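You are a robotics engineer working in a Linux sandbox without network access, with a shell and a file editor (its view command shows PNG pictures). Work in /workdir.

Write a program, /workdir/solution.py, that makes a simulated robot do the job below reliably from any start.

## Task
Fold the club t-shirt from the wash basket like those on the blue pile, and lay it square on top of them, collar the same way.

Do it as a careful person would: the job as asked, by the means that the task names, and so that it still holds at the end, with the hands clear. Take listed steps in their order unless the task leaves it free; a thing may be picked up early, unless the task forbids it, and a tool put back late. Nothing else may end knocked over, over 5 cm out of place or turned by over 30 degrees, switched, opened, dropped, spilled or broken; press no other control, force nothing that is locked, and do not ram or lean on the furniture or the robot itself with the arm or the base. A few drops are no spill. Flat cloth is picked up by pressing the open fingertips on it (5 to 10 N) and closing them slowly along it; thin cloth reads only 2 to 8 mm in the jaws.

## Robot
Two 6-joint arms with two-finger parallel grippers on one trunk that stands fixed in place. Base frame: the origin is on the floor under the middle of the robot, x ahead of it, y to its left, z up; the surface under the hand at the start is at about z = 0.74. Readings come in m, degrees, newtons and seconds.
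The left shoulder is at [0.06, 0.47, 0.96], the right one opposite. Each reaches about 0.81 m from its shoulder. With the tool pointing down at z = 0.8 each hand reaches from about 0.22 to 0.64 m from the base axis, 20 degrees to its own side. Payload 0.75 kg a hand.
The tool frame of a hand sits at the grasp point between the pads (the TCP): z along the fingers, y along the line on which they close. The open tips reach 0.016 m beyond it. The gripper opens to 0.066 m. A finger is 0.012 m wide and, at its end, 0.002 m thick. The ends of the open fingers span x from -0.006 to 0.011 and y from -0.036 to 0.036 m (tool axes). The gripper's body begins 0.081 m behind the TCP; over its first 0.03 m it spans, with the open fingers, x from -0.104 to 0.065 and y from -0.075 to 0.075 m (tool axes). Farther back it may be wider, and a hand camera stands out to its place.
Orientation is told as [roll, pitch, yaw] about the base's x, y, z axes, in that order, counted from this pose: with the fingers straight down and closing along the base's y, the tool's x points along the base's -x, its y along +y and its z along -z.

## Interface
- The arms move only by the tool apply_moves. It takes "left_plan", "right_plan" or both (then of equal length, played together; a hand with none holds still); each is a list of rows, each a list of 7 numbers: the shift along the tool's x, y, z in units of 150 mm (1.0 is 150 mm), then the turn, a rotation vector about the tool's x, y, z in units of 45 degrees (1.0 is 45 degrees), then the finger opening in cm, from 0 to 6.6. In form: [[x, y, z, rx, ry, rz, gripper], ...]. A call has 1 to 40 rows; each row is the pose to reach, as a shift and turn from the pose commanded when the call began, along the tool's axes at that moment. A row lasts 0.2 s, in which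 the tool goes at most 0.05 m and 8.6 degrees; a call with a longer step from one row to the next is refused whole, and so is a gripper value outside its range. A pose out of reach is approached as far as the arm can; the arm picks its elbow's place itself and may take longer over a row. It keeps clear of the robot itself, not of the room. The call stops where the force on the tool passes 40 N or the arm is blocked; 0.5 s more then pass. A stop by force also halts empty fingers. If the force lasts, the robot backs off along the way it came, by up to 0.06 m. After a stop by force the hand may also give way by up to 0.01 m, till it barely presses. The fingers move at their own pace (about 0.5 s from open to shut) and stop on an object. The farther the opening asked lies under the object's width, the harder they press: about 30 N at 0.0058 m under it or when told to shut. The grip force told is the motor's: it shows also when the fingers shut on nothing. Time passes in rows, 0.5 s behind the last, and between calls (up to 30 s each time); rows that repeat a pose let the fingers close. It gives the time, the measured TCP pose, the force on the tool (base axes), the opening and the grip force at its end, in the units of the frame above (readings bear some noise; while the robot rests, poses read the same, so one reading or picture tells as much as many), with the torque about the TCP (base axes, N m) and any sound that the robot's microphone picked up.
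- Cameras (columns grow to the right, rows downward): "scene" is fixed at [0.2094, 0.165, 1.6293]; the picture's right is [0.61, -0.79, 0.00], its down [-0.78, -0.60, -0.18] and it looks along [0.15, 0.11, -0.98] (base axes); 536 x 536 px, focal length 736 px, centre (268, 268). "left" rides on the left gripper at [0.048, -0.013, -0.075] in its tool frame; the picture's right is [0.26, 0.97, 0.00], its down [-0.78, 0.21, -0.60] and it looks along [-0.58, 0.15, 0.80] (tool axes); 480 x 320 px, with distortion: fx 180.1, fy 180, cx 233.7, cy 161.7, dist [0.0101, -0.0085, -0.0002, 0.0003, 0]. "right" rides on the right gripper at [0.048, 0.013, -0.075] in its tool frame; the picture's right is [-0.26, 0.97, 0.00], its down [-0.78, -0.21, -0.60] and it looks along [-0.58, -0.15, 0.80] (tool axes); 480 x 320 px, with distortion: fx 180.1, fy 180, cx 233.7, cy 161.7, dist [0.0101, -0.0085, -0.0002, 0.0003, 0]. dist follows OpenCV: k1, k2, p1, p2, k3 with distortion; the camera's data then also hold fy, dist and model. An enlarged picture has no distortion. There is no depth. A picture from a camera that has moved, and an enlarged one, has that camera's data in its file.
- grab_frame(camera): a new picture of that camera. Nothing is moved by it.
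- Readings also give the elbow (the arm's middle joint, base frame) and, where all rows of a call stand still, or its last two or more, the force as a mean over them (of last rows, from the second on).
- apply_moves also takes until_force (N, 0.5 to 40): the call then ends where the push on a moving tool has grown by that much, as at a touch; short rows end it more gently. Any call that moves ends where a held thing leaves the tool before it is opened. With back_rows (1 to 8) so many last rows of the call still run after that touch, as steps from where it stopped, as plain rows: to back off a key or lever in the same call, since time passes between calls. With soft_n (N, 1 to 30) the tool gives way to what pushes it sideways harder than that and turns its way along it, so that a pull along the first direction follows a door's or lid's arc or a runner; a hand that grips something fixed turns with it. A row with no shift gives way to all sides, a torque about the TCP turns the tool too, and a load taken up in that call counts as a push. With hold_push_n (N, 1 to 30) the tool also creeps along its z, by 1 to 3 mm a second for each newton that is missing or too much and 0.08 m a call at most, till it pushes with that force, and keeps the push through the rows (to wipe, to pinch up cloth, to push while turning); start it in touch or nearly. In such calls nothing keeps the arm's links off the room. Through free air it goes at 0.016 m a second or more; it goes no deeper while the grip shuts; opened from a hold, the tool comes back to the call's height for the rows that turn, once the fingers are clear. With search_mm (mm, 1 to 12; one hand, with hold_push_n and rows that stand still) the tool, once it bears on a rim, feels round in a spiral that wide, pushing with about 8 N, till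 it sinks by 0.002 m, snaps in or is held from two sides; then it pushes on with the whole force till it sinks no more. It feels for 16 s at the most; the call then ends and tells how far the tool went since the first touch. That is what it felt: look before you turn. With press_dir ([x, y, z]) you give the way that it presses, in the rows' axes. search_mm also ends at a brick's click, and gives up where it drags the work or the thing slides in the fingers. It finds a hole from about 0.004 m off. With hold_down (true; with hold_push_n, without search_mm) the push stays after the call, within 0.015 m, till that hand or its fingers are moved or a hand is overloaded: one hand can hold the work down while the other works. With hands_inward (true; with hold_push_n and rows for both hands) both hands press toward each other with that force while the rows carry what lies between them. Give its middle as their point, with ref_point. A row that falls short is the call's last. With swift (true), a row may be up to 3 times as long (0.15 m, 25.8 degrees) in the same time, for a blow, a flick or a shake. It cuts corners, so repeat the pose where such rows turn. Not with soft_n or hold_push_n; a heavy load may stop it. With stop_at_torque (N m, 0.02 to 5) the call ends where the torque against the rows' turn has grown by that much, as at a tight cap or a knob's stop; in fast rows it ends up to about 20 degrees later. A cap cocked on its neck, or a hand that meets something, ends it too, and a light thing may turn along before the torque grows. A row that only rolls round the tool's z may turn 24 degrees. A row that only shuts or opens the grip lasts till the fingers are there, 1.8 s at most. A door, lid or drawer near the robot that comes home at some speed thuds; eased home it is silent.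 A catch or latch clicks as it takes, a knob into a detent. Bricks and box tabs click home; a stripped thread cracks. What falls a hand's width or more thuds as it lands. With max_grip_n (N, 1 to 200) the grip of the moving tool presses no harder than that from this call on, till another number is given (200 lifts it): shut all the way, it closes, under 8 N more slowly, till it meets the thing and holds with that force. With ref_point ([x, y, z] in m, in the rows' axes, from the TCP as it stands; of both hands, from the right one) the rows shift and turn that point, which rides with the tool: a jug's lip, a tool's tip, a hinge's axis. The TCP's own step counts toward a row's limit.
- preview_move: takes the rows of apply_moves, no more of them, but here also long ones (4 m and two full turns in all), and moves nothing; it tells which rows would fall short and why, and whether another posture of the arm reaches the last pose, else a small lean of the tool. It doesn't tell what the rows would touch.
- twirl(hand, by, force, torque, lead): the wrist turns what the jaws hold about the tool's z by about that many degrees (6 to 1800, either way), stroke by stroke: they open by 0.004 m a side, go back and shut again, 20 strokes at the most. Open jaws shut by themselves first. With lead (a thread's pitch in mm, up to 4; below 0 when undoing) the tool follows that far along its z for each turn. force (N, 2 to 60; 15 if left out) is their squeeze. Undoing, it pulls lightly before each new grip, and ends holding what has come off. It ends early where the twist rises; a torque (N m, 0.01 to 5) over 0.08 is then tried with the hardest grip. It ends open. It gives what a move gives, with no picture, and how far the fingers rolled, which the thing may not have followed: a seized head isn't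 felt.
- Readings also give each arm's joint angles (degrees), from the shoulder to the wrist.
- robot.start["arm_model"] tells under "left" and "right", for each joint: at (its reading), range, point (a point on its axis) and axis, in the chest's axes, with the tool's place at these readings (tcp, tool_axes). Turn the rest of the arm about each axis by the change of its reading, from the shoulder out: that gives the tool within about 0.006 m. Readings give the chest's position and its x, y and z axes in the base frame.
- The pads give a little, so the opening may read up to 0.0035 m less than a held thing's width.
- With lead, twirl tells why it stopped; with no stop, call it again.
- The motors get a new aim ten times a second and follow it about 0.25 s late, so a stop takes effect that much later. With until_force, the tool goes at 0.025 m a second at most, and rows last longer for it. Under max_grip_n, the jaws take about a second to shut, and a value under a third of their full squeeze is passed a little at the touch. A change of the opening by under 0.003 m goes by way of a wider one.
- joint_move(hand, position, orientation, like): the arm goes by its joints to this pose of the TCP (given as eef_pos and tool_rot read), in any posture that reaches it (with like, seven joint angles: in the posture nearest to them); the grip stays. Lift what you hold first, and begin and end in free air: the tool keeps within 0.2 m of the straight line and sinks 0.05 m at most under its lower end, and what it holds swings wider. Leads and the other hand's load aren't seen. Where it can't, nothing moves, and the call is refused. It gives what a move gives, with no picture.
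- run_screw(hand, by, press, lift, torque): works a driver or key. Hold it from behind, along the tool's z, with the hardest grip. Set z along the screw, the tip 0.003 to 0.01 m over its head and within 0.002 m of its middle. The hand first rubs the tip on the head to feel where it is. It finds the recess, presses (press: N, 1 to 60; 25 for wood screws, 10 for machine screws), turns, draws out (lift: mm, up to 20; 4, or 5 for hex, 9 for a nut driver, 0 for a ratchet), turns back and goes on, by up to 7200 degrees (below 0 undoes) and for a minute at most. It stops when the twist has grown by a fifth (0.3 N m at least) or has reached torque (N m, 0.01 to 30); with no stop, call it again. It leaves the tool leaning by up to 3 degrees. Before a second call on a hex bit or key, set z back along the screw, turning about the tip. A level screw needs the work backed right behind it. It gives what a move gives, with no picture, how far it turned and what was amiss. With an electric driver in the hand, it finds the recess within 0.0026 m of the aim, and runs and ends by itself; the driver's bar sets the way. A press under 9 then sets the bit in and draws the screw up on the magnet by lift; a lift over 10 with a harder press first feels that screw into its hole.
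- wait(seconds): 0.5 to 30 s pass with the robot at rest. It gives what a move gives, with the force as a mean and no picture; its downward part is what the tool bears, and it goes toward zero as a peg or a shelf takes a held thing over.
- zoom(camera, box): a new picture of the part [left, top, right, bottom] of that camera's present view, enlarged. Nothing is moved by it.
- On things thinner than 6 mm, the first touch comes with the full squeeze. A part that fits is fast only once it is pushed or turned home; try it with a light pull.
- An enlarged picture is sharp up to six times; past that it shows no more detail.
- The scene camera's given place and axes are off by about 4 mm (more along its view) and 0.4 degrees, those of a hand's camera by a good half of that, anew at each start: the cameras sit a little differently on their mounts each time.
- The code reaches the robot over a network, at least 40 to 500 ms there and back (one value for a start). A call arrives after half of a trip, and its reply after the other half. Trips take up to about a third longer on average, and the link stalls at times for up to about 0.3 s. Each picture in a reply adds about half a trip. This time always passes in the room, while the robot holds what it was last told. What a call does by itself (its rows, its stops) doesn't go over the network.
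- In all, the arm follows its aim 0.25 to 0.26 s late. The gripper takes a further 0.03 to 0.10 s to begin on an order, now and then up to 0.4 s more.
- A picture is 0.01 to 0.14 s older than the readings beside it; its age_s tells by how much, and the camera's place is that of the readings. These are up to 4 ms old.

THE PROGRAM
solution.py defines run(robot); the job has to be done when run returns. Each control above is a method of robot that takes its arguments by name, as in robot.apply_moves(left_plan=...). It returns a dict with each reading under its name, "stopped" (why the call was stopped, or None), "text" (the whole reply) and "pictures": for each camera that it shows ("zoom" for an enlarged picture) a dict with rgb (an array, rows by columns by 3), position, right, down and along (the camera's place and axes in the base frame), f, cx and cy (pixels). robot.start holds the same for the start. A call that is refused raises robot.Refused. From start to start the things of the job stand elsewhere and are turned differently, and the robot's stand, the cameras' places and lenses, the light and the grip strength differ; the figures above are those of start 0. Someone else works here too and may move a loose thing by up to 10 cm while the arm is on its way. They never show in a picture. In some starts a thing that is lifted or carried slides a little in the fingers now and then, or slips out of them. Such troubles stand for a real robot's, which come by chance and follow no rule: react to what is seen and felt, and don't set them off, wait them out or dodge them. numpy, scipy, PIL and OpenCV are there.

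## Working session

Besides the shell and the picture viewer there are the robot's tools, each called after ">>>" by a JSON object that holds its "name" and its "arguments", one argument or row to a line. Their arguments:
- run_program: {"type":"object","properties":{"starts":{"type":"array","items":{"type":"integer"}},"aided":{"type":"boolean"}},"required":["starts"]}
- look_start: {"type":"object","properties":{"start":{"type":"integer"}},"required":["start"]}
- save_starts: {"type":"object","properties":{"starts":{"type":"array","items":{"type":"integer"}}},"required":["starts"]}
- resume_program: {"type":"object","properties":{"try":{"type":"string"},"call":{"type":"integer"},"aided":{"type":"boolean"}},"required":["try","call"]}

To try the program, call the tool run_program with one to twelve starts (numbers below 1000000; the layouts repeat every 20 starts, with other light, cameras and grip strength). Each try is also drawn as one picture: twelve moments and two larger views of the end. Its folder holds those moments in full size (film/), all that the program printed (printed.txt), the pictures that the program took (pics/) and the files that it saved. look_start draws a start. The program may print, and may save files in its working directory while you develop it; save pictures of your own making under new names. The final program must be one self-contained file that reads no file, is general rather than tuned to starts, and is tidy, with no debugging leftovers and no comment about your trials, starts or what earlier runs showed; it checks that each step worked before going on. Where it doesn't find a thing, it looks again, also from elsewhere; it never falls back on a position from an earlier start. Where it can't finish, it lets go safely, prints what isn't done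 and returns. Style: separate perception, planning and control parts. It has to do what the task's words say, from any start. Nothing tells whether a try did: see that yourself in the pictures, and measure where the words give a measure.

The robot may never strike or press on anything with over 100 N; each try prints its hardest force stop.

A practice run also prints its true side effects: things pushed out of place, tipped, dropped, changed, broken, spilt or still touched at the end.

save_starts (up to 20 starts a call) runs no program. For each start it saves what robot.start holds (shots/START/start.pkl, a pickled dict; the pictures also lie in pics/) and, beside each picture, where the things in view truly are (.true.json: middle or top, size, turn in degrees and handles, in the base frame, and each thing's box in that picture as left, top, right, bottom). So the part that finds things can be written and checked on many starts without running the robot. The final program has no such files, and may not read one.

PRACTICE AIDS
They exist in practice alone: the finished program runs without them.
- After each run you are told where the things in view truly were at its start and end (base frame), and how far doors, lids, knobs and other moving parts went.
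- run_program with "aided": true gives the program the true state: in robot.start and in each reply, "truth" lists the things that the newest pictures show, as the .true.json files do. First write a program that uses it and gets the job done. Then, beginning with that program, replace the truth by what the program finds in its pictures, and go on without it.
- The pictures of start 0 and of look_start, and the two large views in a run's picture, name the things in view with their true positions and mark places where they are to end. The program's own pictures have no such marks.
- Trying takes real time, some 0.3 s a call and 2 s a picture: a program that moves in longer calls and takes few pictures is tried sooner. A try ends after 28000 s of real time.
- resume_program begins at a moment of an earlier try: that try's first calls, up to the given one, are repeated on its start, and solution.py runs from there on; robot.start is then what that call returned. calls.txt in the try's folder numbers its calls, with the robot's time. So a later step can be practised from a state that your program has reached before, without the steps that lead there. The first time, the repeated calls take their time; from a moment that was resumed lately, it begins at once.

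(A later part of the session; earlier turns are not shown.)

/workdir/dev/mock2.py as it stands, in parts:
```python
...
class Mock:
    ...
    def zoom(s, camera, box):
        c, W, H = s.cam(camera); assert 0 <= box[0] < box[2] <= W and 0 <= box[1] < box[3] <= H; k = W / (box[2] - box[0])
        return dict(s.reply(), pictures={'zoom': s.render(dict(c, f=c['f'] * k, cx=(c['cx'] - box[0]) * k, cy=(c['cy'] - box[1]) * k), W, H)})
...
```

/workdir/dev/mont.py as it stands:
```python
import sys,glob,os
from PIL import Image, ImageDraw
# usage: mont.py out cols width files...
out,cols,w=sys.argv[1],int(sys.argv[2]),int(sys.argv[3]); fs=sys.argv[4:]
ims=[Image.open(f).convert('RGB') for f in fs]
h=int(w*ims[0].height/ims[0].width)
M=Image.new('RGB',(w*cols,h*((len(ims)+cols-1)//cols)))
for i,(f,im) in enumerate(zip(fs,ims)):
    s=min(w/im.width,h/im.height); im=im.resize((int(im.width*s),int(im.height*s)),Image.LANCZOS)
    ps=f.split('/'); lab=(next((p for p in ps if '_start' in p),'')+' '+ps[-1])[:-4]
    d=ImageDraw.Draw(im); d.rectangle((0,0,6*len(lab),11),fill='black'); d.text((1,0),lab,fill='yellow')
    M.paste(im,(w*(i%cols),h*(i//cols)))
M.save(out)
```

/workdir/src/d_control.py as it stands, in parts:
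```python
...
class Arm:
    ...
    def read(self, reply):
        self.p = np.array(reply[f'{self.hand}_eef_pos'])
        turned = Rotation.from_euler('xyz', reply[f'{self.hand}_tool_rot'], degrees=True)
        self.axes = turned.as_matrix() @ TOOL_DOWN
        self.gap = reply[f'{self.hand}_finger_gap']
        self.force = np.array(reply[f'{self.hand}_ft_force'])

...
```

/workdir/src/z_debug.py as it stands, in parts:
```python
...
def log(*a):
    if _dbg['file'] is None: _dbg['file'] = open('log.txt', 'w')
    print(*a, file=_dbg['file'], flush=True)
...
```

View /tmp/m1.png

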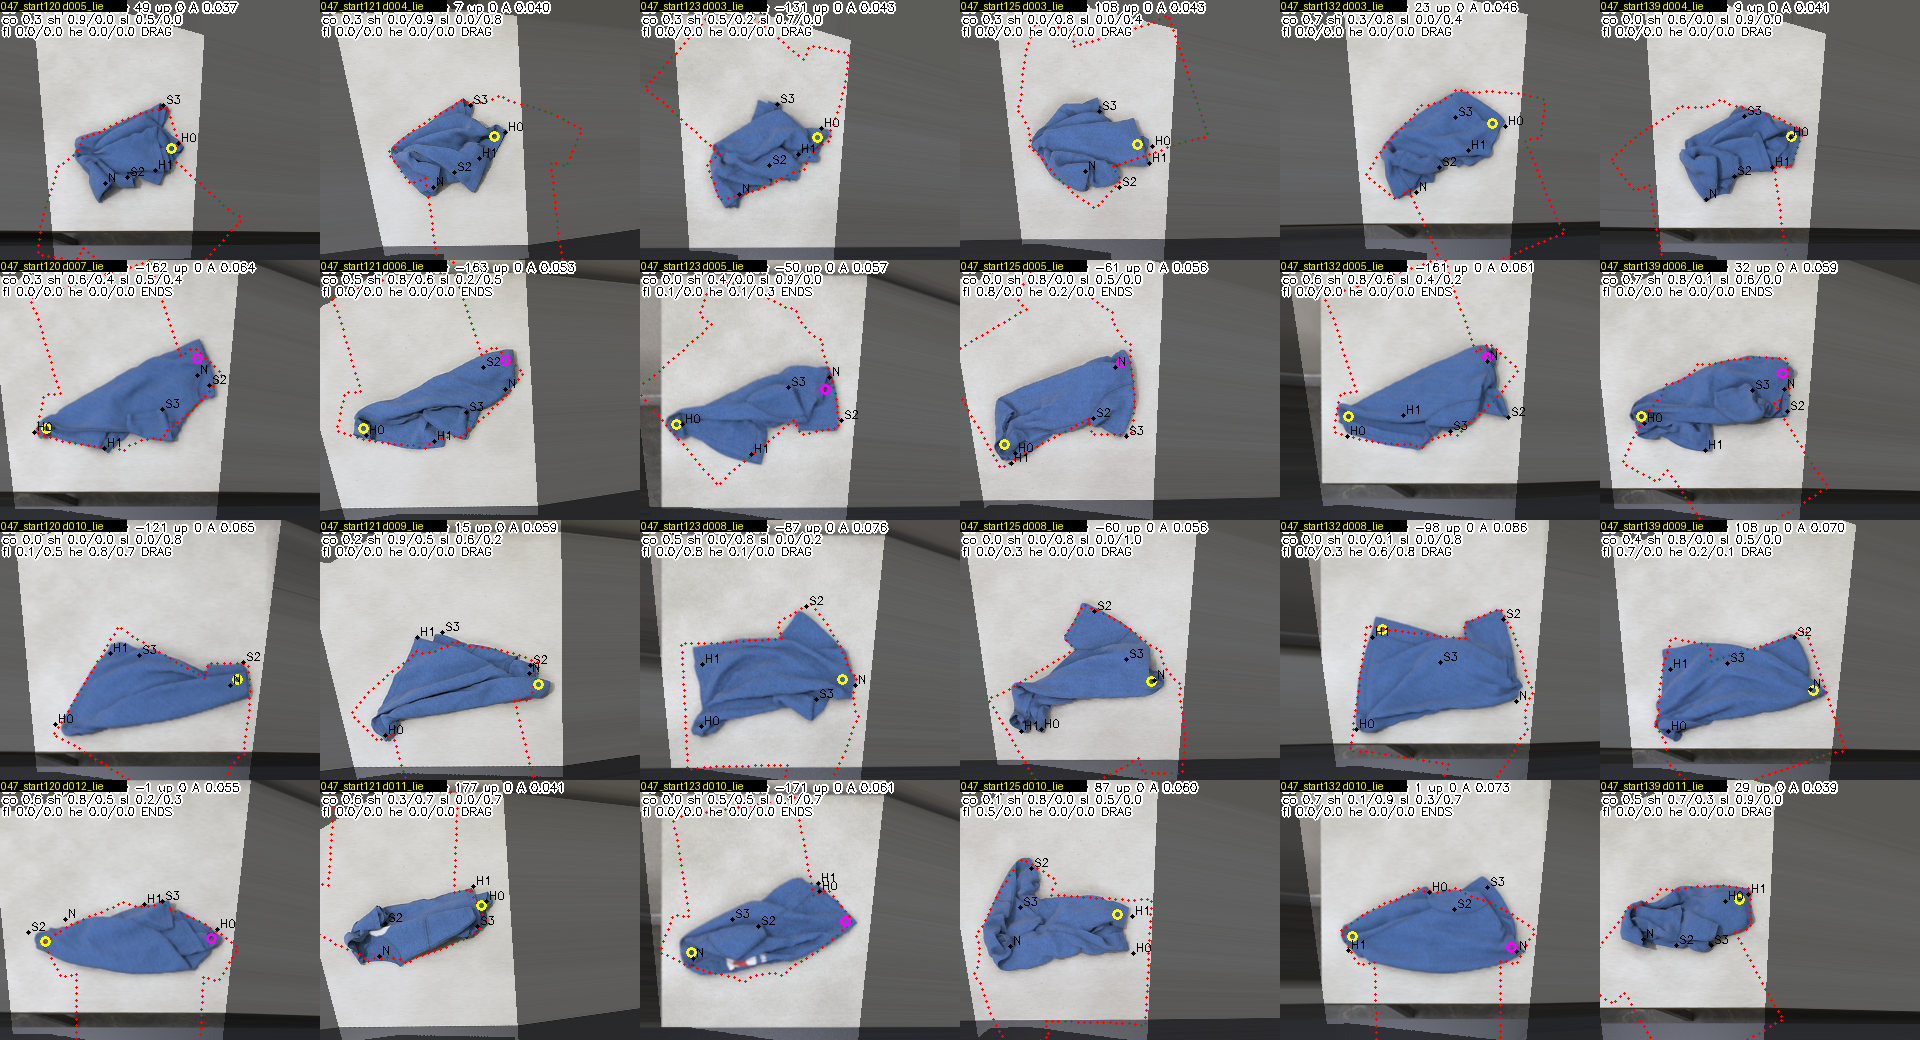

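```bash
cd /workdir; python3 dev/mont.py /tmp/m1.png 6 320 $(for k in 5 6 7 8 9 10; do for s in 120 121 123 125 132 139; do ls runs/047_start$s/d*_lie.png | sed -n ${k}p; done; done); ls runs/047_start132/pics | head -40 | tr '\n' ' '
```

```text
000_left.json 000_left.png 000_right.json 000_right.png 000_scene.json 000_scene.png 002_scene.json 002_scene.png 004_right.json 004_right.png 005_zoom.json 005_zoom.png 009_scene.json 009_scene.png 016_right.json 016_right.png 018_right.json 018_right.png 020_zoom.json 020_zoom.png 032_right.json 032_right.png 033_zoom.json 033_zoom.png 037_right.json 037_right.png 049_right.json 049_right.png 050_zoom.json 050_zoom.png 054_left.json 054_left.png 055_right.json 055_right.png 071_right.json 071_right.png 072_zoom.json 072_zoom.png 076_right.json 076_right.png 
```

View /tmp/m1.png

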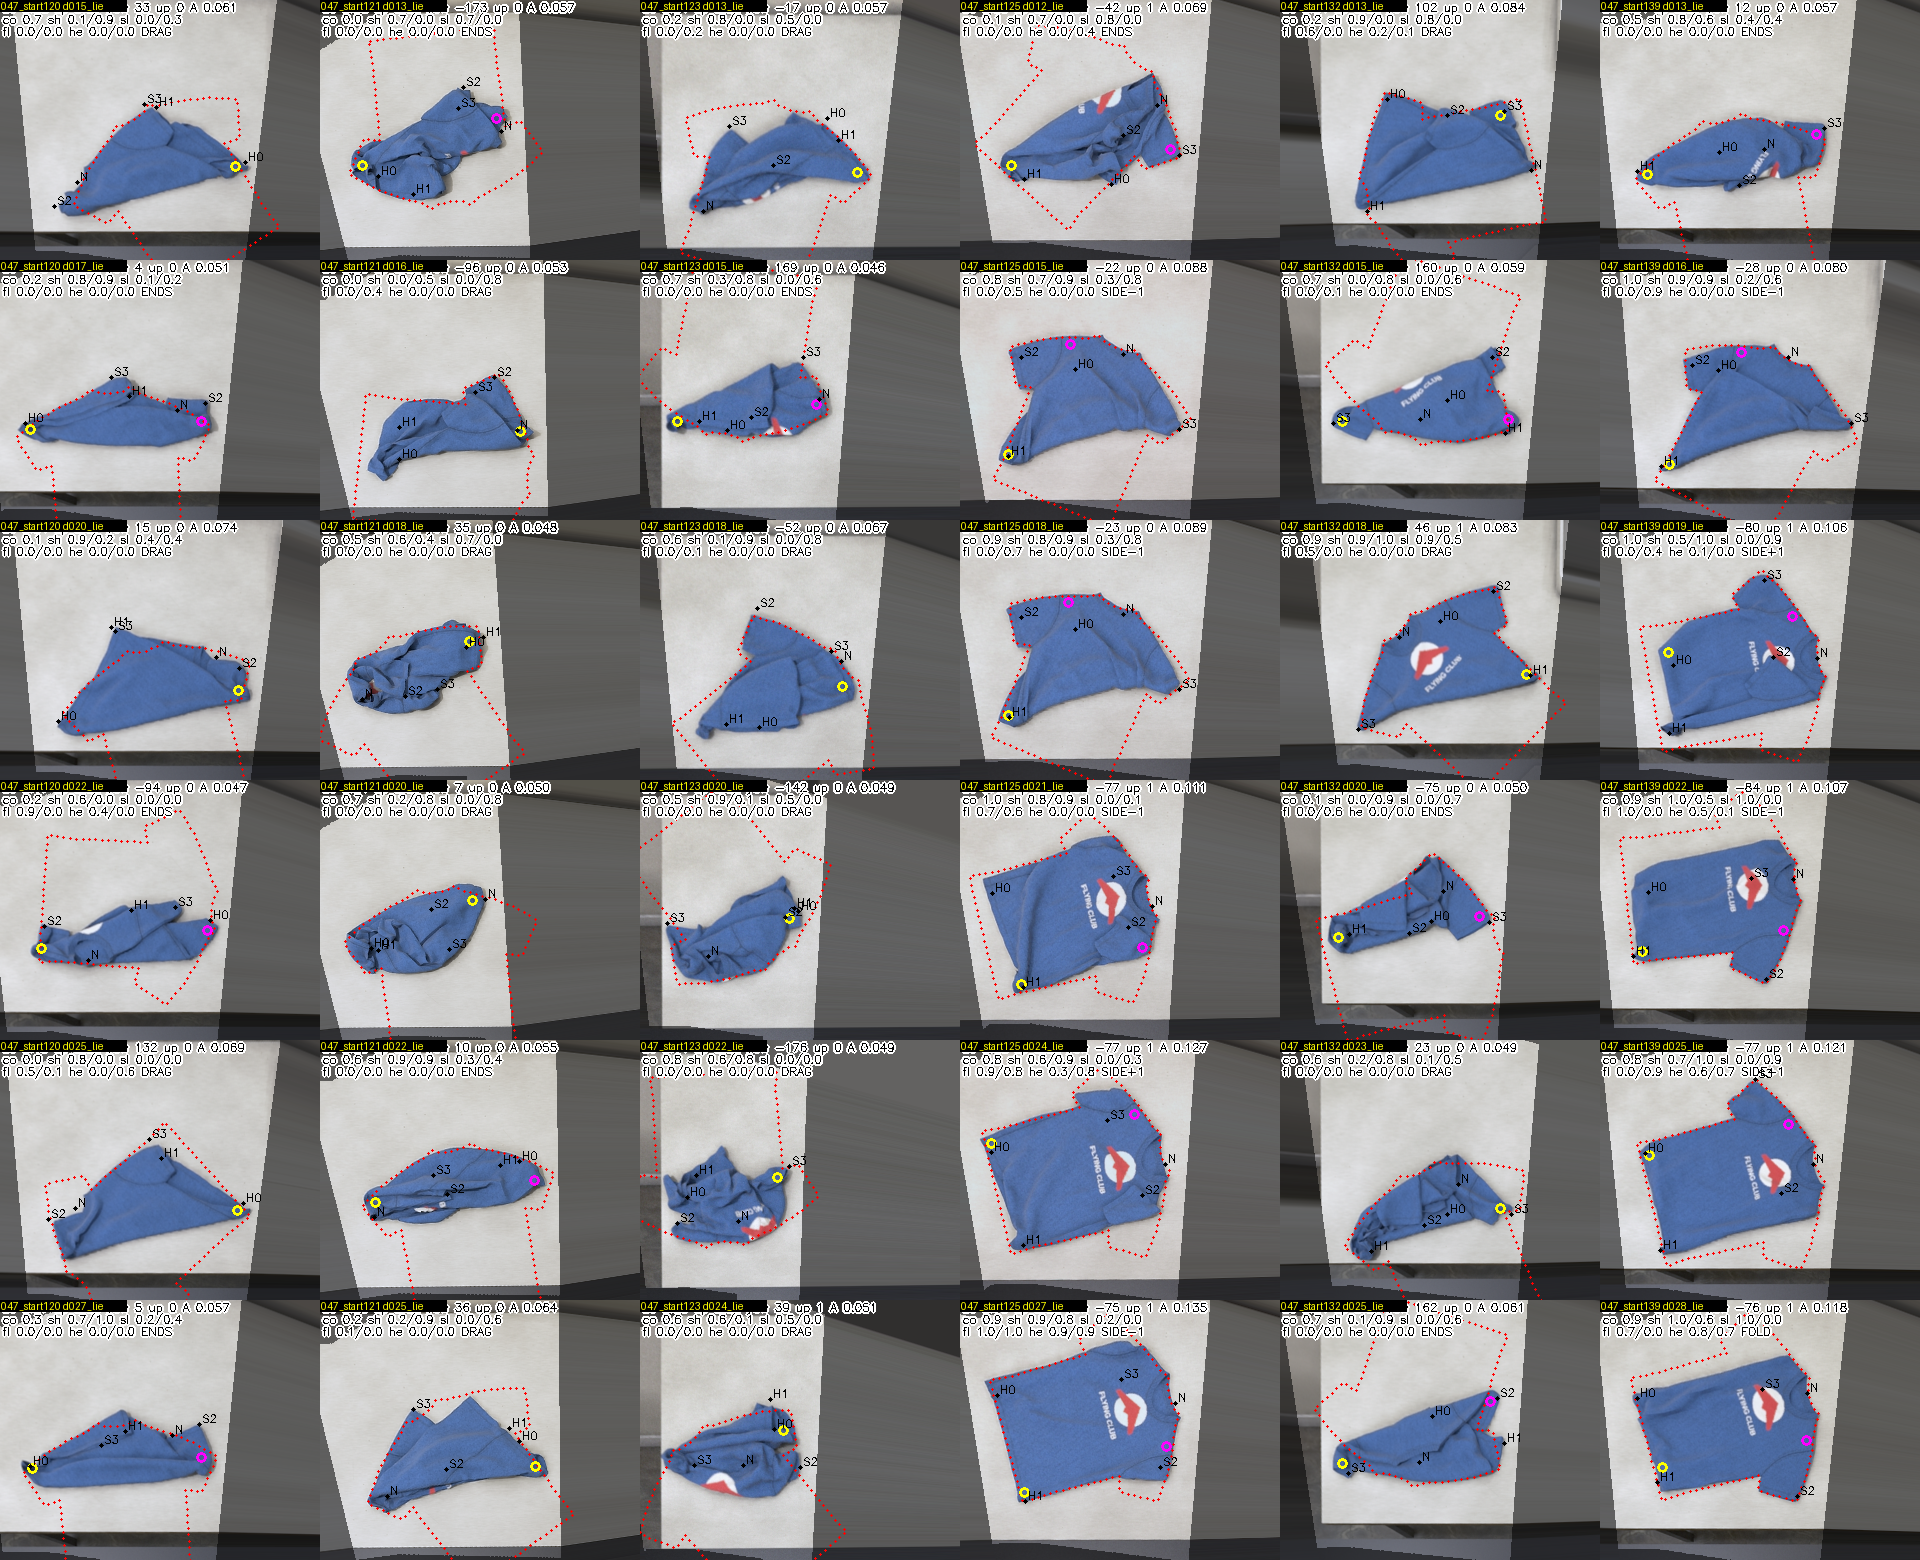

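```bash
cd /workdir; python3 -c "
from PIL import Image
import glob
for f in sorted(glob.glob('runs/047_start132/pics/*zoom.png'))[:6]: print(f, Image.open(f).size)"; cat runs/047_start132/pics/050_zoom.json | head -50 | tr -d ' \n'; python3 dev/mont.py /tmp/m1.png 2 900 runs/047_start132/pics/033_zoom.png runs/047_start132/pics/050_zoom.png runs/047_start132/pics/072_zoom.png $(ls runs/047_start120/pics/*zoom.png | sed -n 4p)
```

```text
runs/047_start132/pics/005_zoom.png (480, 320)
runs/047_start132/pics/020_zoom.png (480, 320)
runs/047_start132/pics/033_zoom.png (480, 320)
runs/047_start132/pics/050_zoom.png (480, 320)
runs/047_start132/pics/072_zoom.png (480, 320)
runs/047_start132/pics/094_zoom.png (480, 320)
{"position":[0.0788,-0.3085,1.5297],"right":[0.9374,-0.0218,0.3476],"down":[0.1047,-0.9342,-0.3411],"along":[0.3322,0.3562,-0.8733],"f":506.2,"cx":204.1,"cy":44.1,"age_s":0.085}
```

View /tmp/m1.png

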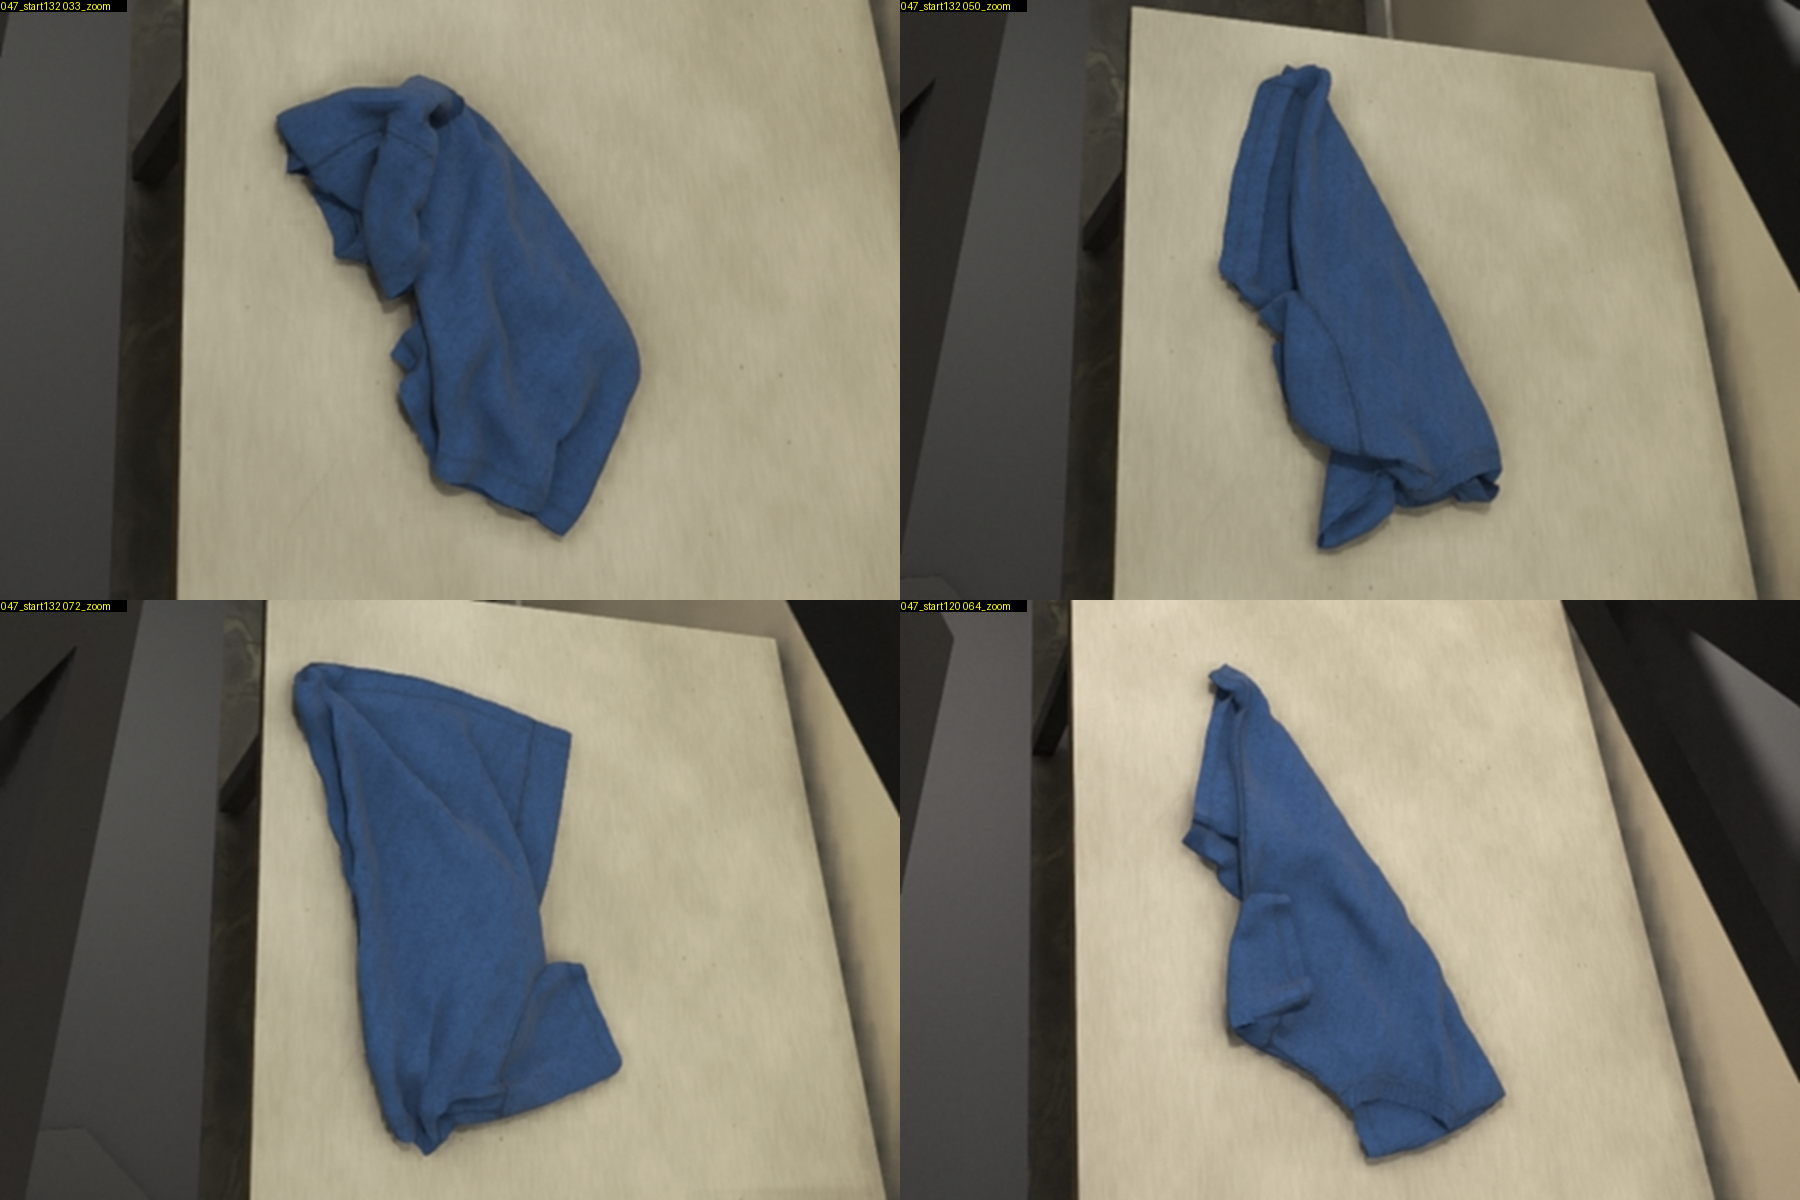

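```bash
cd /workdir; cat > dev/gaps.py <<'EOF'
import sys,re
for d in sys.argv[1:]:
    L=open(d+'/log.txt').read().split('\n'); out=[]; cur=None
    for l in L:
        if l.startswith('LIE'): cur=[l.split()[1],{}]; out.append(cur)
        elif l.startswith('STEP') and 'spread' not in l: cur=[l.split()[1],{}]; out.append(cur)
        m=re.match(r'\s+[\d.]+ ([lr]) .* gap ([\d.]+)',l)
        if m and cur and float(m[2])<15: cur[1].setdefault(m[1],[]).append(m[2])
    print(d[-8:],' | '.join(f"{i}{a} "+' '.join(f'{h}{g[0]}>{g[-1]}' for h,g in gs.items()) for i,(a,gs) in enumerate([o for o in out if o[0] not in('survey','park_basket')],1)))
EOF
python3 dev/gaps.py runs/047*; grep -n -A32 "LIE DRAG sc 0.26 sp 0.01 yaw 108" runs/047_start139/log.txt | cut -c1-110
```

```text
start120 1DRAG r3.8>3.6 | 2ENDS l3.9>3.4 r5.5>5.1 | 3DRAG r7.5>6.2 | 4ENDS l7.4>6.8 r3.1>3.0 | 5DRAG r2.9>2.6 | 6ENDS l3.0>2.6 r6.0>5.2 | 7DRAG r3.6>3.4 | 8ENDS l2.9>2.6 r3.6>3.6 | 9DRAG r4.0>3.6 | 10ENDS l5.5>5.3 r3.9>3.9 | 11DRAG r7.2>6.5 | 12ENDS l6.4>5.3 r3.5>3.4
start121 1DRAG r3.6>3.2 | 2ENDS l2.6>2.4 r6.4>5.8 | 3DRAG r3.6>3.6 | 4DRAG r3.6>3.6 | 5ENDS l6.6>3.2 r6.8>4.0 | 6DRAG r4.2>4.0 | 7DRAG r4.6>4.2 | 8DRAG r2.4>2.4 | 9ENDS l2.2>2.2 r2.8>2.8 | 10DRAG r4.0>3.6 | 11ENDS l4.6>4.4 r4.0>3.6 | 12DRAG r4.4>4.0 | 13DRAG r2.2>2.0
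start123 1DRAG r4.0>3.6 | 2ENDS l8.0>7.2 r1.6>1.6 | 3DRAG r3.6>3.2 | 4ENDS l3.2>3.2 r2.4>2.4 | 5DRAG r4.0>3.6 | 6ENDS l6.8>6.4 r7.6>6.4 | 7DRAG r4.0>3.6 | 8DRAG r7.2>5.2 | 9DRAG r5.2>4.4 | 10DRAG r4.0>1.6 | 11DRAG r4.8>4.4 | 12DRAG r4.4>4.4 | 13ENDS l4.0>3.6 r4.8>4.4 | 14DRAG r6.0>4.4 | 15ENDS l7.2>6.4 r3.2>2.8 | 16DRAG r8.0>2.4
start125 1DRAG r7.2>4.3 | 2ENDS l2.6>2.4 r2.4>2.2 | 3DRAG r7.7>7.0 | 4DRAG r2.4>2.4 | 5ENDS l2.9>2.9 r5.0>4.8 | 6SIDE-1  | 7SIDE-1 l3.4>3.1 r1.9>1.9 | 8SIDE-1 l5.5>2.9 r4.6>4.3 | 9SIDE+1 l2.9>3.1 r3.4>3.4 | 10SIDE-1 l3.4>3.1 r3.8>3.6
start132 1DRAG r3.1>2.7 | 2ENDS l6.5>6.1 r2.4>2.0 | 3DRAG r3.1>2.7 | 4ENDS l3.1>3.1 r4.4>3.7 | 5DRAG r3.7>3.4 | 6ENDS l4.4>4.1 r2.7>2.7 | 7DRAG r7.1>6.1 | 8ENDS l6.1>2.7 r3.4>3.4 | 9DRAG r4.4>4.1 | 10ENDS l8.2>3.4 r3.4>3.4 | 11DRAG r4.4>4.1 | 12ENDS l5.8>5.8 r4.4>4.1 | 13DRAG r4.1>3.4 | 14ENDS l6.5>6.1 r2.0>1.7
start139 1DRAG r3.6>3.4 | 2ENDS l5.8>5.5 r4.1>4.1 | 3DRAG r4.6>4.1 | 4DRAG r3.4>2.4 | 5ENDS l2.9>2.4 r3.6>3.6 | 6SIDE-1 l3.1>2.9 r2.9>2.9 | 7SIDE+1 l4.3>4.3 r3.1>3.1 | 8SIDE-1 l3.4>3.1 r3.8>2.9 | 9SIDE+1 l6.0>3.6 r3.4>3.4 | 10FOLD l3.4>2.9 r3.6>3.6 | 11halve l3.6>3.4 r4.8>4.6 | 12turn_packet  | 13return_basket r2.4>2.4 | 14return_basket l2.6>2.4 | 15return_basket  | 16launch  | 17stack r7.7>7.7 | 18check 
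80:LIE DRAG sc 0.26 sp 0.01 yaw 108 up 0 A 0.070|co 0.4 sh 0.8/0.0 sl 0.5/0.0|fl 0.7/0.0 he 0.2/0.1 TRUE [[0.2
81-  104.5 r [ 0.372 -0.335  0.867] e[0 4 5] F[-1  0  0] tilt 0 gap 40.1 t2
82-  105.5 r [ 0.372 -0.335  0.797] e[0 2 5] F[0 1 1] tilt 0 gap 40.1 t1
83-shift right [-0.    -0.002] 0.001
84-  106.8 r [ 0.372 -0.339  0.767] e[1 3 4] F[0 0 0] tilt 0 gap 40.1 t2
85-  107.9 r [ 0.372 -0.339  0.753] e[1 3 6] F[-2 -2  8] tilt 0 gap 40.1 t6
86-  110.2 r [ 0.372 -0.339  0.753] e[2 3 5] F[0 0 8] tilt 0 gap 4.6 t12
87-  111.8 r [ 0.372 -0.339  0.99 ] e[-2  1 -9] F[ 0  0 -1] tilt 0 gap 4.3 t9
88-  114.5 r [ 0.467 -0.412  1.32 ] e[ 3  5 -4] F[-3 -1 -3] tilt 36 gap 4.3 t15
89-  118.8 r [0.38 0.08 0.77] e[ 2 -6  1] F[-2 -3  4] tilt 20 gap 4.1 t27
90-  121.8 r [0.38 0.08 0.89] e[ -1  -6 -26] F[1 1 0] tilt 20 gap 60.5 t19
91-STEP spread at 121.8
92-  124.3 r [ 0.109 -0.275  1.459] e[3 3 1] F[ 1  0 -1] tilt 61 gap 66.0 t6
93-register [ 2.7  1.5 -2.2] {'near': (211, 0.232, 0.001), 'left': (115, 0.29, 0.001)}
94-LIE DRAG sc 0.31 sp 0.00 yaw 29 up 0 A 0.039|co 0.5 sh 0.7/0.3 sl 0.9/0.0|fl 0.0/0.0 he 0.0/0.0 TRUE [[0.49
95-  127.5 r [ 0.501 -0.151  0.867] e[0 0 3] F[ 1 -1  0] tilt 0 gap 40.1 t2
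96-  128.6 r [ 0.501 -0.151  0.797] e[-1  0  1] F[-1  1  1] tilt 0 gap 40.1 t1
97-shift right [-0.    -0.006] 0.007
98-  129.6 r [ 0.502 -0.157  0.771] e[-2  3  1] F[0 1 1] tilt 0 gap 40.1 t3
99-  130.7 r [ 0.503 -0.16   0.756] e[-2  5  6] F[-1 -1  8] tilt 0 gap 40.1 t6
100-  131.9 r [ 0.503 -0.16   0.756] e[-2  4  6] F[-2 -1  8] tilt 0 gap 3.4 t9
101-  133.6 r [ 0.503 -0.16   0.99 ] e[  0   4 -14] F[-1 -2 -1] tilt 0 gap 3.1 t10
102-  136.2 r [ 0.467 -0.412  1.32 ] e[ 12   4 -11] F[ 0  0 -2] tilt 36 gap 2.9 t15
103-  140.6 r [0.38 0.08 0.77] e[ 0 -8 -6] F[-2 -2  3] tilt 20 gap 2.4 t26
104-  143.5 r [0.38 0.08 0.89] e[  0  -7 -27] F[ 0  0 -1] tilt 20 gap 60.0 t15
105-STEP spread at 143.5
106-  146.1 r [ 0.109 -0.275  1.459] e[2 2 3] F[ 0  0 -3] tilt 61 gap 66.0 t2
107-register [ 2.6  1.3 -2.1] {'near': (210, 0.232, 0.001), 'left': (114, 0.29, 0.001)}
108-LIE ENDS sc 0.31 sp 0.01 yaw 12 up 0 A 0.057|co 0.5 sh 0.8/0.6 sl 0.4/0.4|fl 0.0/0.0 he 0.0/0.0 TRUE [[0.4
109-  149.6 l [0.362 0.081 0.867] e[-8  3 -6] F[-2  2  0] tilt 0 gap 35.5 t2
110-  149.6 r [ 0.462 -0.342  0.867] e[1 3 4] F[1 0 0] tilt 0 gap 36.0 t2
111-  150.6 l [0.362 0.081 0.797] e[-5  0 -2] F[ 0 -1  1] tilt 0 gap 35.5 t1
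112-  150.6 r [ 0.462 -0.342  0.797] e[0 3 3] F[0 1 0] tilt 0 gap 36.0 t1
```

```bash
cd /workdir; python3 dev/mont.py /tmp/m1.png 3 520 $(ls runs/047_start139/d*_{strip,packet,top,pile}.png | sort | tail -6); sed -n 1,14p runs/047_start125/log.txt | cut -c1-220; grep -B6 SETBACK runs/047_start125/log.txt | tail -22 | cut -c1-120;  grep -B8 SETBACK runs/047_start120/log.txt | cut -c1-120
```

```text
STEP survey at 0
  2.7 l [0.25 0.6  1.07] e[ 6 -1 -3] F[2 0 1] tilt 0 gap 36.0 t2
  2.7 r [ 0.311 -0.535  1.466] e[ 5 -3  0] F[0 0 2] tilt 65 gap 66.0 t2
basket 0.84 Place(xy=array([0.407, 0.02 ]), yaw=-10)
register [ 1.7  0.  -3.4] {'near': (166, 0.188, 0.001), 'far': (121, 0.798, 0.001), 'right': (27, -0.78, 0.006)}
  6.2 r [ 0.109 -0.275  1.459] e[ 2 -6  1] F[ 0  0 -1] tilt 61 gap 66.0 t2
register [-1.6  0.3 -2.4] {'near': (177, 0.187, 0.002), 'left': (129, 0.247, 0.001)}
  8.6 r [ 0.309 -0.4    1.466] e[ 5  2 -3] F[-1 -1 -3] tilt 65 gap 66.0 t1
register [-6.5  0.7 -3.1] {'near': (179, 0.188, 0.002), 'left': (39, 0.084, 0.001), 'right': (59, -0.78, 0.005)}
  10.7 r [ 0.304 -0.556  1.466] e[ 9  0 -6] F[0 0 2] tilt 65 gap 66.0 t1
register [-7.9 -0.4 -2.4] {'near': (167, 0.188, 0.001), 'right': (58, -0.78, 0.004)}
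  13.2 r [ 0.216 -0.263  1.466] e[ 2  2 -3] F[0 1 2] tilt 65 gap 66.0 t2
register [-0.8  0.8 -3.4] {'near': (135, 0.188, 0.002), 'left': (102, 0.247, 0.002), 'right': (27, -0.671, 0.003)}
SETBACK the pile is not in sight
register [-6.7  0.6 -3. ] {'near': (176, 0.188, 0.002), 'left': (41, 0.09, 0.001), 'right': (58, -0.776, 0.005)}
  62.1 r [ 0.304 -0.556  1.466] e[9 0 0] F[-1  0 -3] tilt 65 gap 66.0 t1
register [-7.3 -0.4 -2.5] {'near': (169, 0.188, 0.001), 'right': (57, -0.777, 0.004)}
  64.4 r [ 0.216 -0.263  1.466] e[ 5 -3 -1] F[1 1 3] tilt 65 gap 66.0 t1
register [-0.8  0.8 -3.3] {'near': (135, 0.188, 0.002), 'left': (103, 0.247, 0.002), 'right': (43, -0.669, 0.004)}
SETBACK the pile is not in sight
--
STEP spread at 88.3
  90.1 r [ 0.318 -0.494  1.466] e[ 7 -1  1] F[0 1 3] tilt 65 gap 65.8 t1
register [-7.6 -0.  -2.4] {'near': (167, 0.188, 0.001), 'left': (26, 0.056, 0.001), 'right': (58, -0.783, 0.005)}
  93.4 r [ 0.109 -0.275  1.459] e[2 0 3] F[ 0  0 -3] tilt 61 gap 65.8 t2
register [-1.4  0.9 -2.8] {'near': (193, 0.187, 0.003), 'left': (127, 0.247, 0.001)}
  97.7 r [ 0.702 -0.631  0.94 ] e[ -6 180 123] F[-1  0 -1] tilt 30 gap 59.8 t2
SETBACK a pose was out of reach
--
  289.8 r [ 0.567 -0.071  0.771] e[-2 -6 -8] F[-2 -2  1] tilt 34 gap 36.0 t4
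  290.9 r [ 0.567 -0.071  0.769] e[-1 -5 -6] F[-2 -1  2] tilt 34 gap 36.0 t5
  292.0 r [ 0.567 -0.071  0.766] e[-2 -6 -7] F[-2 -2  1] tilt 34 gap 36.0 t5
  293.1 r [ 0.567 -0.071  0.763] e[-1 -5 -6] F[-2 -3  2] tilt 34 gap 36.0 t5
  294.2 r [ 0.567 -0.071  0.76 ] e[-1 -5 -4] F[-3 -2  2] tilt 34 gap 36.0 t5
  295.3 r [ 0.567 -0.071  0.757] e[ 0 -4 -2] F[-1 -1  4] tilt 34 gap 36.0 t5
SETBACK the fingers met nothing
  15.3 l [ 0.315 -0.001  0.783] e[3 6 3] F[-2  6 12] tilt 0 gap 2.6 t18
  18.7 l [ 0.315 -0.001  0.903] e[ -2   8 -25] F[0 0 0] tilt 0 gap 34.6 t14
STEP park_basket at 18.7
  21.4 l [0.25 0.6  1.07] e[ 3 -2 -2] F[1 0 0] tilt 0 gap 35.6 t2
  21.4 r [ 0.109 -0.275  1.459] e[ 3 -2  3] F[1 0 1] tilt 61 gap 66.0 t2
register [ 3.8  0.2 -0.6] {'near': (223, 0.231, 0.0), 'left': (114, 0.387, 0.001)}
basket 0.56 Place(xy=array([0.43 , 0.025]), yaw=0)
  25.2 r [0.317 0.025 0.912] e[-9  6  1] F[0 3 1] tilt 1 gap 50.1 t3
SETBACK stopped in row 8 (right hand): the arm was blocked; the commanded pose is now the measured one
```

View /tmp/m1.png

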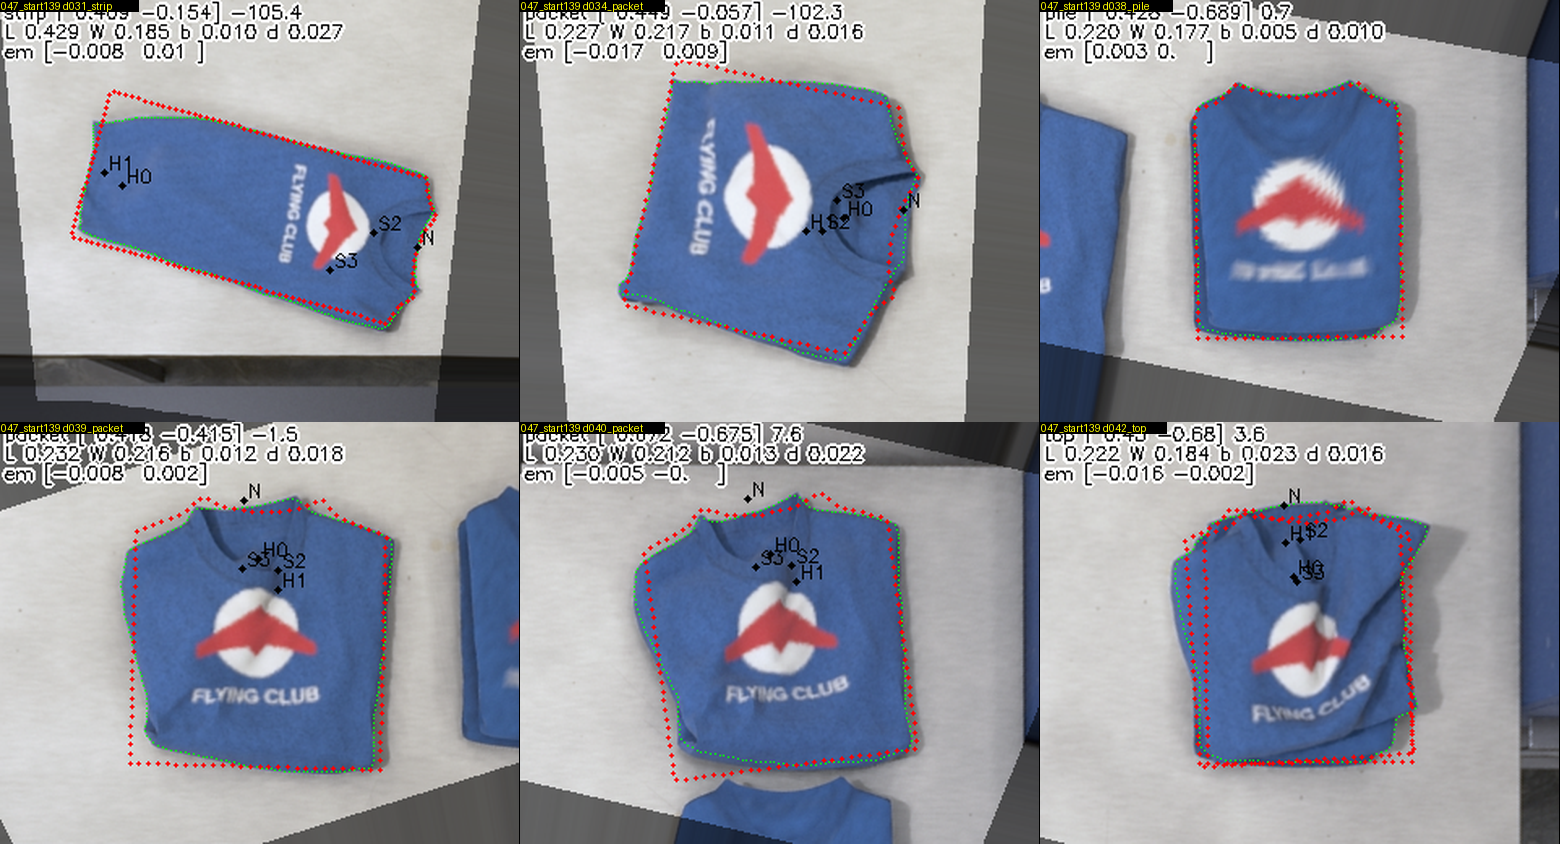

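View /workdir/runs/047_start139/film.png

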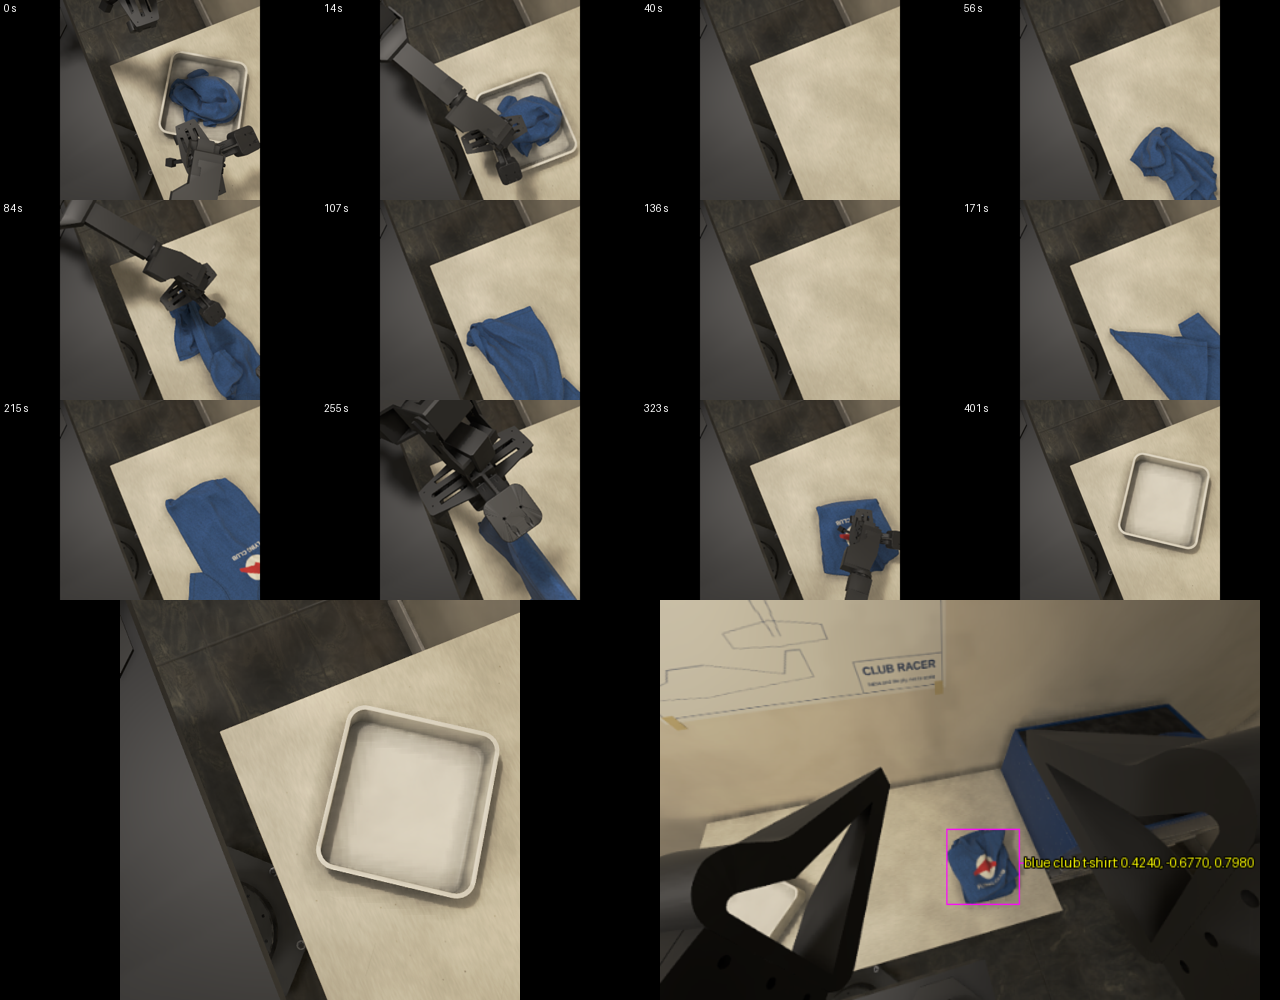

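```bash
cd /workdir; grep -n "97.7\|25\.2" runs/047_start125/calls.txt runs/047_start120/calls.txt | cut -c1-400; grep -B26 "met nothing" runs/047_start125/log.txt | grep -v " l \[" | head -14 | cut -c1-120; python3 dev/mont.py /tmp/m1.png 3 480 $(for s in 125 120 132 121 123 139; do ls runs/047_start$s/pics/00[1-9]_right.png | head -1; done)
```

```text
runs/047_start125/calls.txt:74:74 97.7 s apply_moves
runs/047_start120/calls.txt:14:14 25.2 s apply_moves
  272.4 r [ 0.373 -0.373  0.89 ] e[-7 -3 -9] F[ 0  0 -2] tilt 15 gap 50.4 t8
STEP spread at 272.4
  276.0 r [ 0.109 -0.275  1.459] e[-24  -2 -14] F[ 0  0 -3] tilt 61 gap 66.0 t3
register [ 1.2  0.1 -2.2] {'near': (127, 0.187, 0.002), 'left': (132, 0.247, 0.001)}
LIE SIDE-1 sc 0.48 sp 0.00 yaw -22 up 0 A 0.088|co 0.8 sh 0.7/0.9 sl 0.3/0.8|fl 0.0/0.5 he 0.0/0.0 TRUE [[0.524, -0.09, 
  281.5 r [ 0.588 -0.076  0.868] e[-5 -1 -1] F[0 1 0] tilt 34 gap 36.0 t3
  282.8 r [ 0.588 -0.076  0.798] e[-4 -1 -6] F[-2 -1  1] tilt 34 gap 36.0 t1
shift left [-0.01  -0.012] 0.003
shift right [-0.024 -0.002] 0.0
  285.2 r [ 0.569 -0.077  0.779] e[ -3  -7 -22] F[ 3  3 -1] tilt 34 gap 36.0 t2
  286.4 r [ 0.567 -0.071  0.78 ] e[ -3  -8 -18] F[-1 -1  0] tilt 34 gap 36.0 t6
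  287.5 r [ 0.567 -0.071  0.777] e[ -3  -7 -15] F[-2  0  0] tilt 34 gap 36.0 t4
  288.7 r [ 0.567 -0.071  0.774] e[ -2  -7 -11] F[-1  0  1] tilt 34 gap 36.0 t5
  289.8 r [ 0.567 -0.071  0.771] e[-2 -6 -8] F[-2 -2  1] tilt 34 gap 36.0 t4
```

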